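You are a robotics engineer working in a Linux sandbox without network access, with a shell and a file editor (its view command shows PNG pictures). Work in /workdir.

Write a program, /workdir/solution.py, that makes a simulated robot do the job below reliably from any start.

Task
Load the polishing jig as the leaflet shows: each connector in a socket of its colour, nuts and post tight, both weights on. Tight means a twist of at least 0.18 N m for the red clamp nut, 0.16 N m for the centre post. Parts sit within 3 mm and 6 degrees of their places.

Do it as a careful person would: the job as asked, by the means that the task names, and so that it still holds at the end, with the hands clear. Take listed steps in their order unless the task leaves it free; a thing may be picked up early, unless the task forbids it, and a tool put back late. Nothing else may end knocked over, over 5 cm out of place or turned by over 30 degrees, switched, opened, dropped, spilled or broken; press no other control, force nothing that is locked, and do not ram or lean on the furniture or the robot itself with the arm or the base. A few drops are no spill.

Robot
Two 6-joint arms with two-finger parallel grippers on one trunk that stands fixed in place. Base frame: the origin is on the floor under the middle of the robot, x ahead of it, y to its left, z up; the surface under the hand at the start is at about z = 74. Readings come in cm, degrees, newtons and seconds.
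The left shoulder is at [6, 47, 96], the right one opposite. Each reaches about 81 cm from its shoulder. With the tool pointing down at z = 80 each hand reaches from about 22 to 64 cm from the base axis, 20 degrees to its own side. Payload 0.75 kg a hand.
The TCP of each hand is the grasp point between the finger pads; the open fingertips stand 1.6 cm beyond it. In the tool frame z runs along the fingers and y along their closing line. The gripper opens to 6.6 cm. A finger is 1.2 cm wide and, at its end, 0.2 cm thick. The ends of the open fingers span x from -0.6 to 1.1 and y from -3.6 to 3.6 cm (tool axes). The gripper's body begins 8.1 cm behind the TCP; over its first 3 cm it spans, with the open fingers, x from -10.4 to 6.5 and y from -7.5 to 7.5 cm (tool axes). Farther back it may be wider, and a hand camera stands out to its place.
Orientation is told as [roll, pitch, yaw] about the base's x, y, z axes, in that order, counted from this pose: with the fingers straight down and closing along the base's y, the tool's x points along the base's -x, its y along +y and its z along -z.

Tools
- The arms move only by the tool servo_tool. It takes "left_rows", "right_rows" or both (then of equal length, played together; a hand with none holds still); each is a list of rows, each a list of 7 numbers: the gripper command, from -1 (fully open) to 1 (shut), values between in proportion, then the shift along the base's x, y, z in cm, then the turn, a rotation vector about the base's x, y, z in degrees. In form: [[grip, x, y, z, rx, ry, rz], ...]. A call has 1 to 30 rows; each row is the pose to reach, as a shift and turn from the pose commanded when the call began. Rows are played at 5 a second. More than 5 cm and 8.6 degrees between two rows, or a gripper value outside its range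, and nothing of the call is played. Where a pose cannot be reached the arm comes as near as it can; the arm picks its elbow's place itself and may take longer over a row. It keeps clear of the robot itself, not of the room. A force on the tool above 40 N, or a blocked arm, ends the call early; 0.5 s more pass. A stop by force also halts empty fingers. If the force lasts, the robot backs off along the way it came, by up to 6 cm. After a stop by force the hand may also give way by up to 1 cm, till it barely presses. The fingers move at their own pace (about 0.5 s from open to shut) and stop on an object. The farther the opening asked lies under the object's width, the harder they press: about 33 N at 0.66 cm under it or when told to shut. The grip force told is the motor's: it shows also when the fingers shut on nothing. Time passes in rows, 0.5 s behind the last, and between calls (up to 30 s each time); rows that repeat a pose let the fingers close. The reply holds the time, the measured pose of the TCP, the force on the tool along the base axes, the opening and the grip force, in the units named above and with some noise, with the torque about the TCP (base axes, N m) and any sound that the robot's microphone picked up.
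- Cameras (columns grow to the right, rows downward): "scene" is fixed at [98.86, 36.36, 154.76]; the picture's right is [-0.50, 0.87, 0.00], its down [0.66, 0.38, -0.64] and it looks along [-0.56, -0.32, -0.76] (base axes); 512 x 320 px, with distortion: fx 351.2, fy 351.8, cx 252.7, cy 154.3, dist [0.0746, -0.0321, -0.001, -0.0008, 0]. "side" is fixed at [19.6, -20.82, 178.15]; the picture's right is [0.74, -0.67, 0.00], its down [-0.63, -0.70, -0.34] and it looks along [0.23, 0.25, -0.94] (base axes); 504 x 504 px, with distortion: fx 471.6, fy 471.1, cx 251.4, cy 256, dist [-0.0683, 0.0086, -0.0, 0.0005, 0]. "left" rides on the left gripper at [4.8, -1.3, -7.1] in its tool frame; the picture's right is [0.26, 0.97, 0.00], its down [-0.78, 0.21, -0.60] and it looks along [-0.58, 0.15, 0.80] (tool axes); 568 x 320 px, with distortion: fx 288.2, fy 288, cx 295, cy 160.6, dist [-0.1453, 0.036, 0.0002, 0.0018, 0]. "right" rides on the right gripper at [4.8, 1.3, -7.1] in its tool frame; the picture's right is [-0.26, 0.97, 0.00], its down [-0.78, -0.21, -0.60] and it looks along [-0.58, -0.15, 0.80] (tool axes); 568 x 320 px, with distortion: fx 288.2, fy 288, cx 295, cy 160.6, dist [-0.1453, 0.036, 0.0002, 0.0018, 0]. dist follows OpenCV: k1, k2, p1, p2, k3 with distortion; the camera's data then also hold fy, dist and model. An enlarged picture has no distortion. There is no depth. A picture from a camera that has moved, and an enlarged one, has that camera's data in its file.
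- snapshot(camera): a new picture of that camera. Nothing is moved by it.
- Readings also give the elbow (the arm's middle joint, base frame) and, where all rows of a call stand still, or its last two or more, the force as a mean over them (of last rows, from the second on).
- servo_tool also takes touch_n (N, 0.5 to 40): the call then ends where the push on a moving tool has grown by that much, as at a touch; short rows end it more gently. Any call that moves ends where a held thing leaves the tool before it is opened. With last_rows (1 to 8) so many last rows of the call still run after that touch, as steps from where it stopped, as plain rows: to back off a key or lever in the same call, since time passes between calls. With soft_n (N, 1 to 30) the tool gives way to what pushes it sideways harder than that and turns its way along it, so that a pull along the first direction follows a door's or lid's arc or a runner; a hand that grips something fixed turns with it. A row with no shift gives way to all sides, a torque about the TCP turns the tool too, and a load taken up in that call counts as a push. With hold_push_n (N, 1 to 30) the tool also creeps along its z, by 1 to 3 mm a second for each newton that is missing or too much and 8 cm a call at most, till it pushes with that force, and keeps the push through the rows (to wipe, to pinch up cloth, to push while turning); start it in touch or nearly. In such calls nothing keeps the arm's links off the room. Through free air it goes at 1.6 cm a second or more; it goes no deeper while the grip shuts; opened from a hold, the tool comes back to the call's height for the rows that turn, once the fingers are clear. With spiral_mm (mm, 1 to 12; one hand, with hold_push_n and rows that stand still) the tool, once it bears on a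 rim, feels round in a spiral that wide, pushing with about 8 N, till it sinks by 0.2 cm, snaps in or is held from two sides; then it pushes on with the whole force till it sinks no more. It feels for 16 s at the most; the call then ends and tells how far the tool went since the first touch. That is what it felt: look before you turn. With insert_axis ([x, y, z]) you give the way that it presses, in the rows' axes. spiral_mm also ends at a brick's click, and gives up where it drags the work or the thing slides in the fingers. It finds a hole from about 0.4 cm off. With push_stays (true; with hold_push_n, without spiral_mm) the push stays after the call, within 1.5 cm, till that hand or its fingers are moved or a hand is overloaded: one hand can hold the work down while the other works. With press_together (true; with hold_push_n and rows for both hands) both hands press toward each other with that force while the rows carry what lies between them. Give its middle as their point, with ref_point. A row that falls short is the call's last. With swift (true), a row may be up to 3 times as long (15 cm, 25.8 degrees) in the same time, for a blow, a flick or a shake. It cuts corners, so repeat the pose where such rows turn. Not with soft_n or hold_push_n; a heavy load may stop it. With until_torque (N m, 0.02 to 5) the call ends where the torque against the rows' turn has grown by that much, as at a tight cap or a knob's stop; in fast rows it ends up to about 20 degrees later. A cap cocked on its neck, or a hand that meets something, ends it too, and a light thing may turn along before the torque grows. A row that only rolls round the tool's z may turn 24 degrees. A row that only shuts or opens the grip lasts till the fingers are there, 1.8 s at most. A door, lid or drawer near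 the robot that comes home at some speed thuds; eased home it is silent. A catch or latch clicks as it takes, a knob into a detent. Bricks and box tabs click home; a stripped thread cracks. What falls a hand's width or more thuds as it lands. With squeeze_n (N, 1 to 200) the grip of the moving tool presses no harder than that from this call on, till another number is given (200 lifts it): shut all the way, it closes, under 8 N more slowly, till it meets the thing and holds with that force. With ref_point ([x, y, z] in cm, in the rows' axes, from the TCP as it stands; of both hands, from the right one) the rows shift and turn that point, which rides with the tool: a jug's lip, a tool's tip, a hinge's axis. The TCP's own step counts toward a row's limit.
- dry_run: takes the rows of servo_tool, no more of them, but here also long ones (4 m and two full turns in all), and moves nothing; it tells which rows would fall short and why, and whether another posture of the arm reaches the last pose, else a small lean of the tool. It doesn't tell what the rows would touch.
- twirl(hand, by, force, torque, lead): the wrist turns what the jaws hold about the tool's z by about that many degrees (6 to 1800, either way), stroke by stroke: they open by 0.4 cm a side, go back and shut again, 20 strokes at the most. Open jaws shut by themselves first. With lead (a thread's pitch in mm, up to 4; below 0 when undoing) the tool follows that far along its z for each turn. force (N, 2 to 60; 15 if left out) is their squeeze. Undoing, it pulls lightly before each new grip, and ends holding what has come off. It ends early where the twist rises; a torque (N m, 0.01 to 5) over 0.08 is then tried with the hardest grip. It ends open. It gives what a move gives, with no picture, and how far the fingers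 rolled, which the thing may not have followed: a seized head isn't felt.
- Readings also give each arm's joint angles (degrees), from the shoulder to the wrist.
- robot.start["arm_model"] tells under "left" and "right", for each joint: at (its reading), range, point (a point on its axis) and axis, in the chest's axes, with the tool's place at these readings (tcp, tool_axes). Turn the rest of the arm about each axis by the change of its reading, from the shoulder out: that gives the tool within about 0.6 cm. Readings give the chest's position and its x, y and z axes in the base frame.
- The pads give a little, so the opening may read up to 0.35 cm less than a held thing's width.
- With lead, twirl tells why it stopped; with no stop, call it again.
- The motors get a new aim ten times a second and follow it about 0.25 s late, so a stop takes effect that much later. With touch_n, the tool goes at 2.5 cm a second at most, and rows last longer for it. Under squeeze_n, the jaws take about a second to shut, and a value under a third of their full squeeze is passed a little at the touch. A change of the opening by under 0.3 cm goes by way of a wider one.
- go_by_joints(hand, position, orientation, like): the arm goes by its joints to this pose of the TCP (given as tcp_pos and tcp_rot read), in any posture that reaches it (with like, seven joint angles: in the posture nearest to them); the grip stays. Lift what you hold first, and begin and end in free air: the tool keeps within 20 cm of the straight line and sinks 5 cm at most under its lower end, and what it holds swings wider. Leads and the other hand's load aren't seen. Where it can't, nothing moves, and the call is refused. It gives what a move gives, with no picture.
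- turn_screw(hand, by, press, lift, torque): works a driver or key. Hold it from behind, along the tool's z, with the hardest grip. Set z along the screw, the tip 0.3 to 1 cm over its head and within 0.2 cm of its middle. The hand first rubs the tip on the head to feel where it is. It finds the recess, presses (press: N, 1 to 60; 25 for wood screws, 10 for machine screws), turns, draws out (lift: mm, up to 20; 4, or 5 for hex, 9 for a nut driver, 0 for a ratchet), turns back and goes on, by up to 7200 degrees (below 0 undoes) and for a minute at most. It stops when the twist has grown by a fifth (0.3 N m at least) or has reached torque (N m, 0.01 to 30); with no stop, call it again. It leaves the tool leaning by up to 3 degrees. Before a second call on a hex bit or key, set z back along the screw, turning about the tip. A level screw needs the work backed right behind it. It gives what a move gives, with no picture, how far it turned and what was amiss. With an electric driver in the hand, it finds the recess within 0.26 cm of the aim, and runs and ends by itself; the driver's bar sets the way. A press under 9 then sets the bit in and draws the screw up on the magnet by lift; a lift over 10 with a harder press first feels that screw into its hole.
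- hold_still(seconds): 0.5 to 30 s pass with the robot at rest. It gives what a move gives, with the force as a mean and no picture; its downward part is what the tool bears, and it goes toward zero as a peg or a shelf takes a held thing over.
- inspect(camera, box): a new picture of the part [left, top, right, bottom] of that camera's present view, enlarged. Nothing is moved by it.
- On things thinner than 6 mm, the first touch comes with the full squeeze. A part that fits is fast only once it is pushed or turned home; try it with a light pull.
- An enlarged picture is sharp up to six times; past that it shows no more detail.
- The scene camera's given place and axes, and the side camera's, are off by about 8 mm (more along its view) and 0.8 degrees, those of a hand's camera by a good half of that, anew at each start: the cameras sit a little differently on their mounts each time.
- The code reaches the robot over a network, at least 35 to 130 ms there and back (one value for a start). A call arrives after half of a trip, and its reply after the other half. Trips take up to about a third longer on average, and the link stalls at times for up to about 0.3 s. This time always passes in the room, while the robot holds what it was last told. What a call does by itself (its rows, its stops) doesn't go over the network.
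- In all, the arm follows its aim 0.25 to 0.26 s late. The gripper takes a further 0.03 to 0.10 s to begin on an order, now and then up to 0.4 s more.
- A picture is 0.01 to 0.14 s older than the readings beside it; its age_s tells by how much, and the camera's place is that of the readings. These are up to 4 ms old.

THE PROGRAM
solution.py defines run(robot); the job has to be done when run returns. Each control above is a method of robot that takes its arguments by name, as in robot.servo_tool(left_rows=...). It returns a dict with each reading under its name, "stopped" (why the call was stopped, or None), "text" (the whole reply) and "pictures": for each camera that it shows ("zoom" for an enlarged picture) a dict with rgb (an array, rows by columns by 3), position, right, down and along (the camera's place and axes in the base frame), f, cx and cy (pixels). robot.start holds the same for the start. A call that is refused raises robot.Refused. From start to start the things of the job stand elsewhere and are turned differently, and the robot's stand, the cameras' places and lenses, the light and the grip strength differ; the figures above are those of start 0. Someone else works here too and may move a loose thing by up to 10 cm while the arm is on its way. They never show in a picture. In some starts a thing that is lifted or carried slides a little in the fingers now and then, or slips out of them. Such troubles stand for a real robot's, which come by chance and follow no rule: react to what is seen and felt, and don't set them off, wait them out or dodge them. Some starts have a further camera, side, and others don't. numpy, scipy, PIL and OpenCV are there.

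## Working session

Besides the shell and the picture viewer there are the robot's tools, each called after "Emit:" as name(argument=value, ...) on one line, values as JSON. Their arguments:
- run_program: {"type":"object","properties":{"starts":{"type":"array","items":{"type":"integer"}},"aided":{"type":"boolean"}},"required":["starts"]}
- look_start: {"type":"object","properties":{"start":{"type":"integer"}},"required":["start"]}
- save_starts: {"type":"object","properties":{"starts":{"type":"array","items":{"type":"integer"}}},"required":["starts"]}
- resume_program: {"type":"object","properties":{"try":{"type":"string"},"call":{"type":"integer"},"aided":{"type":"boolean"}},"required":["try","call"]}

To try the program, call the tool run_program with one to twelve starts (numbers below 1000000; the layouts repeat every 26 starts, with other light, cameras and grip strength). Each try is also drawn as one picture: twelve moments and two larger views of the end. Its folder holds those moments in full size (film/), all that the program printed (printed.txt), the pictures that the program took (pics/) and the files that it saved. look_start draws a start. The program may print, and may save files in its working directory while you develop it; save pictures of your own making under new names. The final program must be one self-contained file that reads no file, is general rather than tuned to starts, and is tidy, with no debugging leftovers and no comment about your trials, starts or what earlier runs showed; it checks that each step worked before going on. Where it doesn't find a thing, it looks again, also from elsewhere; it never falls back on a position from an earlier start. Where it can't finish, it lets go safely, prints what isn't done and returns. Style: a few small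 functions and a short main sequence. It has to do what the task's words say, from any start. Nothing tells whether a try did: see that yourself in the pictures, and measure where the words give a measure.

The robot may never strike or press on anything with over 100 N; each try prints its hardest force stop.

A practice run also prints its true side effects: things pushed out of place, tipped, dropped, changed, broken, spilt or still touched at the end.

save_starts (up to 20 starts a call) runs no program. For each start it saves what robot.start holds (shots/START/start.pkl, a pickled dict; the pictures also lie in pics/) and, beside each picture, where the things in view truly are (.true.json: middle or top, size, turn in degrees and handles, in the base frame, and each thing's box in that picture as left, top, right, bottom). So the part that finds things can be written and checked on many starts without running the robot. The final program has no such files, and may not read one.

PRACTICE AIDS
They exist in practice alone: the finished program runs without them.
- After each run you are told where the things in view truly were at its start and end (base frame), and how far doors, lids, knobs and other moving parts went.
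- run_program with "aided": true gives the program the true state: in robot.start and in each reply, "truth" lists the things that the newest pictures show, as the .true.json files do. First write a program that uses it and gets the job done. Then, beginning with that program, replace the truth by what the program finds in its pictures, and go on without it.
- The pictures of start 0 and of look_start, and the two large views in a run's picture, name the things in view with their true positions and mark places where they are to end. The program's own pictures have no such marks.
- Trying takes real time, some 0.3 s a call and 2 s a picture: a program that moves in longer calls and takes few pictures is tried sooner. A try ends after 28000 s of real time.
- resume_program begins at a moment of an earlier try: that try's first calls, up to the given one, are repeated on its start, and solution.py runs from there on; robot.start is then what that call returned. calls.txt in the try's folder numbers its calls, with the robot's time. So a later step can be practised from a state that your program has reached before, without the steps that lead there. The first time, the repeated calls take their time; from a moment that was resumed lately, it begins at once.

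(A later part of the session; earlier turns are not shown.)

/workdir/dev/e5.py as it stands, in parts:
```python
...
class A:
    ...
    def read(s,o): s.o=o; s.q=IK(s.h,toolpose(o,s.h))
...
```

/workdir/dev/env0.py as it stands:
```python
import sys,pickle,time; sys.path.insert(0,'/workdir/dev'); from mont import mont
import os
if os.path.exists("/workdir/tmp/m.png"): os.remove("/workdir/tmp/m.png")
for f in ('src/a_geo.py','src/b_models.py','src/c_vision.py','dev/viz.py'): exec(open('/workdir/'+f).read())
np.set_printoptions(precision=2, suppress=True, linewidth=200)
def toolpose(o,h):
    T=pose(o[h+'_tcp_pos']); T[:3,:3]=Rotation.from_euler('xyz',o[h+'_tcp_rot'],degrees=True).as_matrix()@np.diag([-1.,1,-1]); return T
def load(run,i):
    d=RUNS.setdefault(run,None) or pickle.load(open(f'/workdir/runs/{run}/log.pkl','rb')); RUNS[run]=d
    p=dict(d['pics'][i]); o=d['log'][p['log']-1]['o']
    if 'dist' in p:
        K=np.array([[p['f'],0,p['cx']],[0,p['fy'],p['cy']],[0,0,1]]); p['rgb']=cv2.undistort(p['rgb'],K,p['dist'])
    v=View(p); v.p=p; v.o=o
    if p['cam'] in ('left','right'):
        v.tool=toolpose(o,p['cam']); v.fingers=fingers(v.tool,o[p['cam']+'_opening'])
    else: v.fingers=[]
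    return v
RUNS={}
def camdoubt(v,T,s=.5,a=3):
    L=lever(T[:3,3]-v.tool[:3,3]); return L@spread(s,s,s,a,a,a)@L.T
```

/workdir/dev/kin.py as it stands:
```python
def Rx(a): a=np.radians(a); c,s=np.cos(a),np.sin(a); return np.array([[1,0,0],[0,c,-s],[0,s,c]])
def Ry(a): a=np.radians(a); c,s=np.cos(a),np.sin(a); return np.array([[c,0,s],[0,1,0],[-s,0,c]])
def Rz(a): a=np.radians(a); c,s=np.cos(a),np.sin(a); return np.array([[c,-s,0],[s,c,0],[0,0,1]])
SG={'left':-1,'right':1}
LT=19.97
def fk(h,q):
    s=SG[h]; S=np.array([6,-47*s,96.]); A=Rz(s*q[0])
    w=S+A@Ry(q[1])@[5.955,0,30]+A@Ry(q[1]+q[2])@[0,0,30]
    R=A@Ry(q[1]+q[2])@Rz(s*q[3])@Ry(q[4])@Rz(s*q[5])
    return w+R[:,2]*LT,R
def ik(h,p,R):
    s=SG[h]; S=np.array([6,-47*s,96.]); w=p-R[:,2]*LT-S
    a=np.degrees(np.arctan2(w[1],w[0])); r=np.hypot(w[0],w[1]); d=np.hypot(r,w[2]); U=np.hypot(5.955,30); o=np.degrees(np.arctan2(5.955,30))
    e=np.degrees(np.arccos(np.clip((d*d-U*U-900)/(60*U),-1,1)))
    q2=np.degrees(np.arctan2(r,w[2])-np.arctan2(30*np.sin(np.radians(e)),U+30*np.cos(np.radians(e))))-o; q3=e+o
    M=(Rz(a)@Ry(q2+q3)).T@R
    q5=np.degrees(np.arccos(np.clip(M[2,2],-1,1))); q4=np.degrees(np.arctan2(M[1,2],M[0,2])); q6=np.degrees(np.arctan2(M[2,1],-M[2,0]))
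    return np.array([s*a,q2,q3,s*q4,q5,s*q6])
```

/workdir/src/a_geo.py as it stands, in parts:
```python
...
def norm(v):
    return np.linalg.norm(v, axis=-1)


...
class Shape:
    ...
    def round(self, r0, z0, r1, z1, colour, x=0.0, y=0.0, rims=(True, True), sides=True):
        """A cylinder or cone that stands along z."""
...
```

```bash
cd /workdir; cat dev/calib.py dev/viz.py dev/mont.py ranges.py; cat runs/011_start0/printed.txt; cat > tmp/a.py <<'E'
exec(open('dev/env0.py').read())
for run in ('011_start0','011_start4'):
    d=pickle.load(open(f'runs/{run}/log.pkl','rb'))
    print(run)
    for h in ('left','right'):
        L=[l for l in d['log'] if l['h']==h and l['tag']=='big']
        for l in L: print(h,l['c'].round(0),'dir',np.sign(l['c']-l['c0']).astype(int),'lag',l['c']-l['q'])
E
python3 tmp/a.py
```

```text
from scipy.spatial import cKDTree
def calib(make,P,free,obs,iters=6,reach=(8,6,4,3,3,2,2,2),sig=.3):
    """obs: list of [view, guess, doubt, T, extra kwargs]"""
    P=dict(P); P0=dict(P)
    for it in range(iters):
        n=len(free); H=np.eye(n)/sig**2; g=np.array([(P0[k]-P[k])/sig**2 for k in free]); fits=[]; cache={}
        for ob in obs:
            v,G,D,T,kw=ob; key=str(kw)
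            if key not in cache: cache[key]=(make(**P,**kw),[[make(**{**P,k:P[k]+d},**kw) for d in (1e-4,-1e-4)] for k in free])
            S,SS=cache[key]
            r=reach[min(it,len(reach)-1)]
            f=Fit(v,S,G,D,v.fingers,T,(r,r)); ob[3]=f.T; fits.append(f)
            if f.score<.15: continue
            e=f.edges; u,M=e.jacobian(v,f.T); J=np.einsum('pi,pik->pk',e.normal,M); off,st=e.seek(v,u,r)
            eye=carry(inv(f.T),v.T[:3,3]); K=[]
            for pair in SS:
                c=[]
                for S2,d in zip(pair,(1e-4,-1e-4)):
                    C=S2.contour(eye)[:,:3]; dist,ix=cKDTree(C).query(e.points); k=np.einsum('pi,pi->p',e.normal,v.project(carry(f.T,C[ix]))-u)/d; k[dist>5e-4]=np.nan; c.append(k)
                K.append(np.nan_to_num(np.where(np.isnan(c[0]),c[1],c[0])))
            K=np.array(K).T; w=np.clip(st/.08-.2,0,1)/(1+(off/(r*.4))**2)**2
            A=J.T@(w[:,None]*J)+inv(D+1e-8*np.eye(6)); B=J.T@(w[:,None]*K); a=J.T@(w*off)+inv(D+1e-8*np.eye(6))@gap(G,f.T)
            H+=K.T@(w[:,None]*K)-B.T@np.linalg.solve(A,B); g+=K.T@(w*off)-B.T@np.linalg.solve(A,a)
        d=np.linalg.solve(H,g)
        for k,x in zip(free,d): P[k]+=x
    print({k:(round(float(P[k]),3),round(float(s),3)) for k,s in zip(free,np.sqrt(np.diag(inv(H))))},[round(float(f.score),2) for f in fits])
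    return P,fits
import inspect as _i
def defaults(f): return {k:p.default for k,p in _i.signature(f).parameters.items() if isinstance(p.default,(int,float))}
def draw(view,fits,g=.7,k=1):
    im=(255*view.rgb**g).astype(np.uint8); im=cv2.resize(im,None,fx=k,fy=k,interpolation=cv2.INTER_CUBIC)
    for f in fits:
        if not hasattr(f,'edges'): continue
        for u,ok in zip(view.project(carry(f.T,f.edges.points)),f.found):
            cv2.circle(im,tuple((((u+.5)*k-.5)*16).round().astype(int).tolist()),12,(255,255,0) if ok else (255,0,255),-1,cv2.LINE_AA,4)
    cv2.putText(im,' '.join(f'{f.score:.2f}/{f.count}' for f in fits),(4,14),0,.45,(255,255,255),1)
    return im
import sys,pickle,cv2,numpy as np
def mont(ims,cols,out,size=None):
    w,h=size or (max(i.shape[1] for i in ims),max(i.shape[0] for i in ims))
    def fit(i):
        k=min(w/i.shape[1],h/i.shape[0]); i=cv2.resize(i,None,fx=k,fy=k,interpolation=cv2.INTER_AREA if k<1 else cv2.INTER_CUBIC) if abs(k-1)>1e-3 else i
        o=np.zeros((h,w,3),np.uint8); o[:i.shape[0],:i.shape[1]]=i[:h,:w]; return o
    ims=[fit(i) for i in ims]
    while len(ims)%cols: ims.append(np.zeros_like(ims[0]))
    cv2.imwrite(out,np.vstack([np.hstack(ims[i:i+cols]) for i in range(0,len(ims),cols)])[...,::-1])
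if __name__=='__main__':
    d=pickle.load(open(sys.argv[1]+'/log.pkl','rb'))
    idx=eval(sys.argv[2]); g=float(sys.argv[4]) if len(sys.argv)>4 else 1
    ims=[(255*(d['pics'][i]['rgb']/255.)**g).astype(np.uint8) for i in idx]
    mont(ims,int(sys.argv[3]),'tmp/m.png')
import json,glob,numpy as np
def truth(s):
    T={}
    for f in glob.glob(f'shots/{s}/pics/*.true.json'):
        for t in json.load(open(f))['things']:
            T[(t['name'],tuple(t['centre']))]=t
    return list(T.values())
if __name__=='__main__':
  for s in range(26):
    T=truth(s)
    o=f'{s:2d} n={len(T)} '
    for n,k in [('connector rack','rack'),('clamp bar','bar'),('red clamp nut','nut'),('centre post','post'),('ring weight','w')]:
        o+=k+' '+' '.join(f"({t['centre'][0]:.0f},{t['centre'][1]:.0f}"+(f",{t['yaw']:.0f}" if k in('rack',) else '')+(f" z{t['foot_top_z'][0]}" if k=='post' else '')+")" for t in T if t['name']==n)+' '
    print(o, set(t['name'] for t in T)-{'connector rack','clamp bar','red clamp nut','centre post','ring weight','blue stub connector','teal stub connector','beige stub connector'}, set(t['tilt'] for t in T))
  print(set((t['name'],tuple(t['size']),tuple(t['foot_top_z'])) for s in range(26) for t in truth(s)))
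left [ 0.24  1.65 -0.21 -0.03  0.18  0.25] 1.4
right [ 0.24  1.74 -0.21 -0.02  0.18  0.24] 3.3
244.0 (319, 568, 3) 1.473970890045166
011_start0
left [ 23.  44.  57.  34.  75. -94.] dir [ 1  1 -1  1 -1 -1] lag [ 0.11 -0.58 -0.42  0.6  -0.03 -0.37]
left [ 29.  45.  53.  24.  75. -77.] dir [ 1  1 -1 -1  1  1] lag [ 0.22 -0.71 -0.7   0.02 -0.02  0.61]
left [ 37.  41.  58.  11.  70. -46.] dir [ 1 -1  1 -1 -1  1] lag [ 0.22 -2.42 -0.65 -0.26  0.36  0.44]
left [ 37.  31.  79.  14.  52. -39.] dir [ 1 -1  1  1 -1  1] lag [ 0.29 -2.81  0.41  0.04 -0.55  0.67]
left [ 40.  44.  55.   6.  71. -33.] dir [ 1  1 -1 -1  1  1] lag [ 0.18 -0.2  -1.19  0.05  0.32  0.12]
left [ 41.  16. 109.  22.  21. -16.] dir [ 1 -1  1  1 -1  1] lag [-0.11 -1.96  0.07  0.24 -0.71  0.24]
left [45. 23. 90. -1. 43.  2.] dir [ 1  1 -1 -1  1  1] lag [ 0.03 -0.51 -0.65 -0.01  0.26 -0.04]
left [ 54.  16. 105. -27.  31.  44.] dir [ 1 -1  1 -1 -1  1] lag [ 0.2  -2.22  0.22 -0.5  -0.31  0.43]
left [ 58.  19. 101. -34.  36.  59.] dir [ 1 -1  1 -1 -1  1] lag [ 0.29 -2.19 -0.02 -0.68 -0.14  0.53]
left [ 61.  33.  73. -26.  61.  69.] dir [ 1  1 -1  1  1  1] lag [ 0.16 -0.25 -0.97  0.02  0.26  0.13]
left [ 61.  21. 100. -41.  37.  71.] dir [-1 -1  1 -1 -1  1] lag [-0.1  -2.5   0.53 -0.79 -0.31  0.28]
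left [49. 41. 55. -0. 69. 89.] dir [-1  1 -1  1  1  1] lag [-0.18 -0.61 -0.49  0.24 -0.12  0.19]
left [ 68.  27.  96. -51.  46.  92.] dir [ 1 -1  1 -1 -1  1] lag [ 0.27 -2.35  0.11 -0.41 -0.21  0.04]
left [ 72.  45.  62. -42.  73.  97.] dir [ 1  1 -1  1  1  1] lag [ 0.17  0.17 -1.59 -0.14  0.72  0.09]
right [  25.   33.   74.   31.   59. -114.] dir [ 1  1 -1  1 -1 -1] lag [ 0.07 -0.07 -0.99  0.33 -0.23 -0.08]
right [  28.   38.   68.   35.   57. -130.] dir [ 1  1 -1  1 -1 -1] lag [ 0.06  0.13 -1.72  0.24  0.31 -0.12]
right [ 34.  47.  45.  18.  74. -94.] dir [ 1  1 -1 -1  1  1] lag [ 0.2  -0.47 -0.42  0.14 -0.03 -0.07]
right [ 29.  51.  43.  28.  79. -77.] dir [-1  1 -1  1  1  1] lag [-0.15 -0.41 -0.7   0.43  0.09  0.16]
right [ 33.  49.  47.  22.  74. -68.] dir [ 1 -1  1 -1 -1  1] lag [ 0.08 -2.78 -0.42 -0.03 -0.16  0.43]
right [ 34.  23.  96.  36.  37. -61.] dir [ 1 -1  1  1 -1  1] lag [ 0.34 -2.7   0.36  0.22 -0.47  0.33]
right [ 43.  51.  39.   4.  80. -35.] dir [ 1  1 -1 -1  1  1] lag [ 0.18 -0.38 -0.8  -0.04  0.12  0.2 ]
right [ 44.  42.  55.   4.  69. -18.] dir [ 1 -1  1 -1 -1  1] lag [ 0.12 -3.04 -0.05  0.08 -0.08  0.28]
right [46. 31. 74.  3. 54. -8.] dir [ 1 -1  1 -1 -1  1] lag [ 0.32 -3.04  0.11 -0.32 -0.15  0.67]
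right [46. 45. 53.  1. 69. -6.] dir [ 1  1 -1 -1  1  1] lag [ 0.12 -0.02 -1.27 -0.02  0.4   0.08]
right [45. 38. 67.  7. 57. 11.] dir [-1 -1  1  1 -1  1] lag [-0.13 -2.76  0.04  0.14 -0.25  0.34]
right [54. 47. 52. -9. 69. 36.] dir [ 1  1 -1 -1  1  1] lag [ 0.37 -0.1  -1.12 -0.39  0.44  0.32]
right [ 55.  46.  51. -12.  71.  45.] dir [ 1 -1 -1 -1  1  1] lag [ 0.3  -0.8  -0.95 -0.36  0.32  0.33]
right [ 55.  51.  40. -10.  79.  45.] dir [-1 -1 -1  1  1 -1] lag [-0.06 -3.09 -0.44 -0.01  0.35 -0.16]
right [ 57.  21. 108. -54.  19.  70.] dir [ 1 -1  1 -1 -1  1] lag [ 0.13 -2.6   0.29 -0.07 -0.29 -0.14]
011_start4
left [ 44.  48.  48.  12.  65. -34.] dir [ 1  1 -1  1 -1 -1] lag [ 0.19 -0.23 -1.22  0.08 -0.34 -0.28]
left [ 46.  31.  78.  10.  42. -20.] dir [ 1 -1  1 -1 -1  1] lag [ 0.29 -3.03  0.64 -0.35 -0.92  0.6 ]
left [47. 28. 89. 16. 28. -8.] dir [ 1 -1  1  1 -1  1] lag [ 0.27 -2.7   0.21 -0.12 -0.43  0.64]
left [42. 40. 71. 29. 46. -4.] dir [-1  1 -1  1  1  1] lag [-0.27 -0.36 -0.68  0.48 -0.17 -0.14]
left [51. 37. 65. -1. 54.  2.] dir [ 1 -1 -1 -1  1  1] lag [ 0.23 -2.8  -0.91 -0.35  0.01  0.13]
left [ 59.  28.  85. -21.  37.  36.] dir [ 1 -1  1 -1 -1  1] lag [ 0.21 -2.6   0.08 -0.23 -0.29  0.19]
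left [ 62.  31.  81. -27.  42.  50.] dir [ 1  1 -1 -1  1  1] lag [ 0.39 -0.15 -1.16 -0.67  0.5   0.67]
left [ 63.  43.  63. -26.  54.  56.] dir [ 1  1 -1  1  1  1] lag [ 0.12 -0.06 -1.54  0.16  0.57 -0.24]
left [ 65.  52.  38. -23.  75.  60.] dir [ 1  1 -1  1  1  1] lag [ 0.2  -0.3  -1.3  -0.1   0.46 -0.03]
left [ 64.  34.  79. -33.  43.  60.] dir [-1 -1  1 -1 -1  1] lag [-0.09 -2.8   0.3  -0.64 -0.42  0.22]
left [ 62.  41.  63. -22.  55.  60.] dir [-1  1 -1  1  1  1] lag [-0.15 -0.17 -1.45  0.28  0.6   0.25]
left [ 71.  56.  38. -34.  76.  76.] dir [ 1  1 -1 -1  1  1] lag [ 0.22 -0.24 -1.36 -0.5   0.48 -0.08]
left [ 70.  39.  74. -44.  51.  80.] dir [ 1 -1  1 -1 -1  1] lag [ 0.25 -2.82  0.15 -0.46 -0.44  0.17]
left [ 56.  29.  91. -12.  21.  81.] dir [-1 -1  1  1 -1  1] lag [-0.12 -2.75  0.32 -0.22 -0.43  0.24]
right [  26.   30.   75.   20.   62. -101.] dir [ 1  1 -1  1 -1 -1] lag [ 0.04 -0.12 -0.93  0.32 -0.25 -0.44]
right [ 20.  35.  73.  30.  68. -87.] dir [-1  1 -1  1  1  1] lag [-0.25 -0.17 -0.78  0.65  0.21  0.13]
right [ 31.  43.  55.  12.  78. -74.] dir [ 1  1 -1 -1  1  1] lag [ 0.27 -0.29 -0.84 -0.35  0.19  0.12]
right [ 25.  12. 113.  43.  33. -71.] dir [-1 -1  1  1 -1  1] lag [-0.14 -2.31  0.36  0.33 -0.44  0.09]
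right [ 32.  44.  56.  11.  75. -68.] dir [ 1  1 -1 -1  1  1] lag [ 0.17  0.05 -1.51  0.03  0.89  0.11]
right [ 34.  28.  82.  10.  56. -37.] dir [ 1 -1  1 -1 -1  1] lag [ 0.14 -2.71  0.    0.18 -0.16  0.49]
right [ 37.  27.  82.   5.  58. -19.] dir [ 1 -1 -1 -1  1  1] lag [ 0.15 -2.53 -0.89  0.1   0.35  0.14]
right [39. 18. 95.  4. 46. -9.] dir [ 1 -1  1 -1 -1  1] lag [ 0.18 -2.38 -0.02 -0.01 -0.15  0.18]
right [40. 31. 76.  1. 62. -5.] dir [ 1  1 -1 -1  1  1] lag [ 0.29 -0.17 -0.96 -0.32  0.26  0.43]
right [ 43.   7. 119. -10.  20.  14.] dir [ 1 -1  1 -1 -1  1] lag [ 0.34 -2.1   0.3  -0.82 -0.66  1.26]
right [ 50.  31.  79. -13.  59.  49.] dir [ 1  1 -1 -1  1  1] lag [ 0.24 -0.21 -0.86 -0.31  0.26  0.55]
right [ 51.  37.  62. -11.  75.  61.] dir [ 1  1 -1  1  1  1] lag [ 0.24 -0.04 -1.28 -0.15  0.52  0.3 ]
right [ 61.  34.  79. -33.  63.  78.] dir [ 1 -1  1 -1 -1  1] lag [ 0.22 -2.66  0.06 -0.68 -0.19  0.62]
right [ 53.  12. 124. -71.  18.  90.] dir [-1 -1  1 -1 -1  1] lag [-0.04 -2.2   0.31 -1.05 -0.19  1.06]
```

View /workdir/start0/pics/000_scene.png

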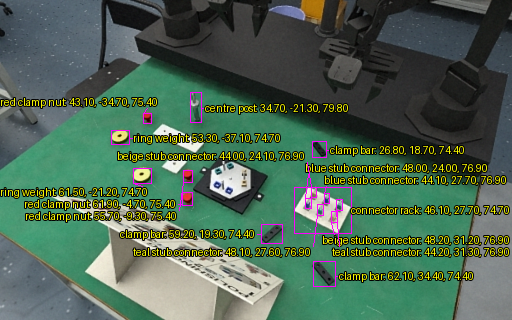

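```bash
cd /workdir; cat > tmp/a.py <<'E'
exec(open('dev/env0.py').read()); exec(open('dev/kin.py').read())
for run in ('011_start0',):
    d=pickle.load(open(f'runs/{run}/log.pkl','rb'))
    for h in ('left',):
        L=[l for l in d['log'] if l['h']==h and l['tag']=='small']
        for l in L[:42]: print('want',l['g']-l['q0'],'got',l['q']-l['q0'],'lag',l['c']-l['q'],'dp',norm(fk(h,l['q'])[0]-fk(h,l['g'])[0]).round(2))
E
python3 tmp/a.py
```

```text
want [ 0.3 -1.  -1.   0.3 -0.6  0.6] got [ 0.25 -0.13 -1.12  0.24 -0.5   0.63] lag [ 0.2  -1.47 -1.18  0.16 -0.2   0.07] dp 0.83
want [-1.   -1.    0.3   1.    0.15 -0.6 ] got [-0.87  0.02  0.34  0.73 -0.09 -0.5 ] lag [-0.28 -2.05 -0.44  0.4   0.34 -0.2 ] dp 1.05
want [-1.   -1.   -0.3  -0.15  1.   -1.  ] got [-0.95 -0.08 -0.59 -0.18  1.3  -0.52] lag [-0.26 -2.46 -0.95 -0.07 -0.08 -0.63] dp 0.78
want [ 0.15 -0.6   0.6  -0.15  0.6  -0.3 ] got [ 0.19 -0.01 -0.06 -0.26  0.87 -0.37] lag [ 0.13 -2.59  0.24  0.02 -0.2  -0.32] dp 0.26
want [-0.6   0.15  0.3   0.6  -1.   -0.3 ] got [-0.81  0.87  0.59  0.73 -1.05 -0.83] lag [-0.03 -0.12 -0.38  0.13 -0.1   0.17] dp 0.9
want [-1.   -1.    0.3   0.6   0.15 -1.  ] got [-0.91 -0.39  0.11  0.56  0.21 -1.04] lag [-0.23 -2.9  -0.04  0.23 -0.13 -0.06] dp 0.51
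want [-1.   -1.    0.15 -0.15  0.15  0.3 ] got [-1.07 -0.98  0.08 -0.09  0.09  0.22] lag [-0.11 -2.62 -0.07 -0.09 -0.04  0.16] dp 0.08
want [-0.15 -0.6  -1.    0.15  0.15 -0.3 ] got [-0.22 -0.26 -1.49  0.13  0.34 -0.21] lag [-0.08 -2.96 -0.6   0.23 -0.26 -0.16] dp 0.15
want [ 0.15 -0.6  -0.3  -1.    0.6  -0.6 ] got [ 0.19 -0.52 -0.52 -1.18  0.43 -0.38] lag [ 0.12 -2.86 -0.63  0.12  0.01 -0.34] dp 0.15
want [-0.15 -0.15  0.15 -0.15  0.3   0.3 ] got [-0.14 -0.36  0.26 -0.24  0.3   0.06] lag [-0.12 -2.61 -0.21  0.12 -0.07  0.37] dp 0.15
want [ 0.15  1.    1.    1.   -0.15  1.  ] got [ 0.01  1.22  0.82  0.89 -0.    0.99] lag [ 0.27  0.02  0.02  0.34 -0.27  0.25] dp 0.22
want [-1.   -0.6   0.3  -0.6  -0.6  -0.15] got [-0.9  -0.74  0.53 -0.58 -0.7  -0.06] lag [-0.22 -2.58 -0.3   0.05 -0.1  -0.31] dp 0.12
want [ 1.   0.6  0.3  1.   1.  -0.3] got [ 1.15  0.42  1.46  1.01  0.15 -0.44] lag [ 0.05  0.31 -1.35  0.27  0.78 -0.13] dp 0.5
want [ 0.15  1.    0.3  -0.3   0.6   0.3 ] got [ 0.19  1.03  0.26 -0.26  0.72  0.5 ] lag [ 0.09  0.19 -0.73  0.02  0.23  0.05] dp 0.06
want [-0.6   0.15  1.   -0.3   1.    0.15] got [-0.51  0.83  0.53 -0.07  0.8   0.05] lag [-0.24 -0.08  0.07 -0.33  0.3   0.2 ] dp 0.41
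want [ 0.15 -0.6  -1.   -0.6   0.6   0.6 ] got [ 0.02  0.14 -1.75 -0.56  0.94  0.49] lag [ 0.28 -1.34 -0.55 -0.25 -0.14  0.25] dp 0.37
want [ 1.   -0.15  0.15  1.    0.6  -1.  ] got [ 0.88  0.   -0.23  1.    0.45 -1.02] lag [ 0.34 -1.13  0.22  0.1   0.18 -0.08] dp 0.28
want [-0.3  -0.3   0.6   0.6   0.15 -0.15] got [-0.45 -0.04  0.61  0.87  0.1  -0.24] lag [-0.04 -1.31  0.01 -0.17  0.16 -0.  ] dp 0.26
want [-0.6   0.6  -1.   -0.3   0.6  -0.15] got [-1.    1.1  -1.17  0.34  0.41 -1.18] lag [ 0.28 -0.24 -0.76 -0.87  0.32  0.99] dp 0.41
want [-0.3   1.   -0.3   0.3   0.15  1.  ] got [-0.17  1.21 -0.37  0.24  0.37  0.59] lag [-0.05 -0.21 -0.77  0.03  0.01  0.61] dp 0.18
want [-0.3  -0.3  -1.   -1.    0.3  -0.15] got [-0.27 -0.01 -1.24 -1.3   0.65 -0.02] lag [-0.01 -1.47 -0.56 -0.26 -0.23  0.34] dp 0.15
want [-1.   -0.15  0.3   0.15  0.15  0.6 ] got [-0.81 -0.04  0.12  0.23 -0.01  0.77] lag [-0.19 -1.43  0.2  -0.08  0.1   0.23] dp 0.25
want [-0.3  -1.   -0.15  0.6   0.15 -0.6 ] got [-0.18 -0.05 -0.43  0.71  0.25 -0.16] lag [-0.21 -2.33 -0.4  -0.15 -0.08 -0.04] dp 0.69
want [ 0.6   0.15 -1.    1.    0.3   0.6 ] got [ 0.55  0.45 -0.82  0.98 -0.02  0.64] lag [ 0.33 -0.4  -0.73 -0.08  0.29  0.28] dp 0.34
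want [-0.6   0.15  1.   -0.15 -0.3   0.6 ] got [-0.6   0.34  0.79 -0.14 -0.08  0.45] lag [-0.15 -0.44  0.32 -0.42 -0.32  0.45] dp 0.08
want [ 1.    0.15  0.6  -0.6  -0.6  -0.15] got [ 0.99  0.35  0.19 -0.39 -0.22 -0.27] lag [ 0.31 -0.55  0.62 -0.62 -0.59  0.31] dp 0.08
want [ 0.15  0.15 -0.3  -0.15  0.6   0.15] got [ 0.12  0.19 -0.6  -0.11  0.84 -0.09] lag [ 0.34 -0.49 -0.33 -0.56 -0.11  0.61] dp 0.15
want [ 0.3   1.   -0.15  1.    0.3  -0.6 ] got [ 0.49  1.04 -0.07  0.57  0.01 -0.21] lag [ 0.13 -0.51 -0.57  0.34  0.31 -0.15] dp 0.14
want [ 0.15  0.15 -0.6  -0.3   0.15 -0.15] got [ 0.06  1.29 -1.25 -0.1   0.06 -0.03] lag [ 0.24 -0.54 -0.65 -0.3   0.19 -0.22] dp 0.8
want [ 1.    0.3  -0.6   0.15 -1.   -0.6 ] got [ 1.22  0.93 -0.98 -0.05 -1.05 -0.5 ] lag [-0.02 -0.6  -0.59  0.3  -0.05 -0.26] dp 0.46
want [-0.15 -0.3  -0.6  -0.6  -0.15 -0.15] got [-0.14  0.31 -1.47 -0.62  0.23 -0.2 ] lag [-0.16 -1.21  0.09 -0.18 -0.45 -0.16] dp 0.22
want [ 0.15  0.15 -0.3  -0.3   0.15 -0.3 ] got [ 0.01  0.65 -0.6  -0.27  0.43 -0.16] lag [ 0.23 -0.78 -0.05 -0.22 -0.14 -0.32] dp 0.4
want [ 0.6   1.    1.    0.15  0.3  -0.15] got [ 0.56  0.93  0.3   0.27  0.47 -0.54] lag [ 0.19 -0.46  0.3   0.08 -0.17  0.13] dp 0.54
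want [-1.    0.15 -0.15 -0.3   0.3  -0.3 ] got [-1.01  0.09  0.26 -0.34  0.02 -0.36] lag [-0.15 -0.43 -0.61 -0.17  0.2  -0.  ] dp 0.17
want [-1.   -1.    0.15 -0.6   1.   -0.15] got [-0.86  0.14  0.18 -0.75  0.65 -0.04] lag [-0.29 -2.04 -0.07 -0.04  0.41 -0.14] dp 1.18
want [ 0.6   0.6   0.6   0.6  -0.15  0.15] got [ 0.82  0.44  0.62  0.29 -0.23  0.33] lag [-0.05 -0.3  -0.08  0.45 -0.18 -0.08] dp 0.21
want [ 0.15 -0.6  -0.6  -0.6  -1.    0.15] got [ 0.22  0.05 -0.88 -0.73 -0.49  0.39] lag [-0.01 -2.13 -0.13  0.02 -0.73 -0.23] dp 0.57
want [ 0.3   0.6  -1.   -1.    0.15 -0.3 ] got [ 0.27  1.08 -1.05 -0.83  0.54 -0.01] lag [ 0.06 -0.86 -0.22 -0.22 -0.15 -0.38] dp 0.53
want [ 1.  -0.3 -0.3 -0.6  0.3  0.6] got [ 0.89 -0.04 -0.2  -0.69  0.43  0.38] lag [ 0.15 -2.06 -0.35 -0.04 -0.09  0.1 ] dp 0.39
want [ 0.3 -1.   0.3 -0.3  1.   1. ] got [ 0.25 -0.03  0.24 -0.39  0.65  0.84] lag [ 0.15 -2.9  -0.01  0.01  0.33  0.16] dp 0.95
want [ 0.6  0.6 -0.3  0.3 -0.6  0.3] got [ 0.58  0.38 -0.11  0.59 -0.95  0.11] lag [ 0.15 -0.4  -0.49  0.   -0.13  0.26] dp 0.17
want [ 0.15 -0.15  0.15  0.15 -1.   -0.15] got [ 0.38  0.02 -0.24  0.1  -0.48  0.05] lag [-0.09 -2.59  0.35  0.2  -0.83 -0.43] dp 0.23
```

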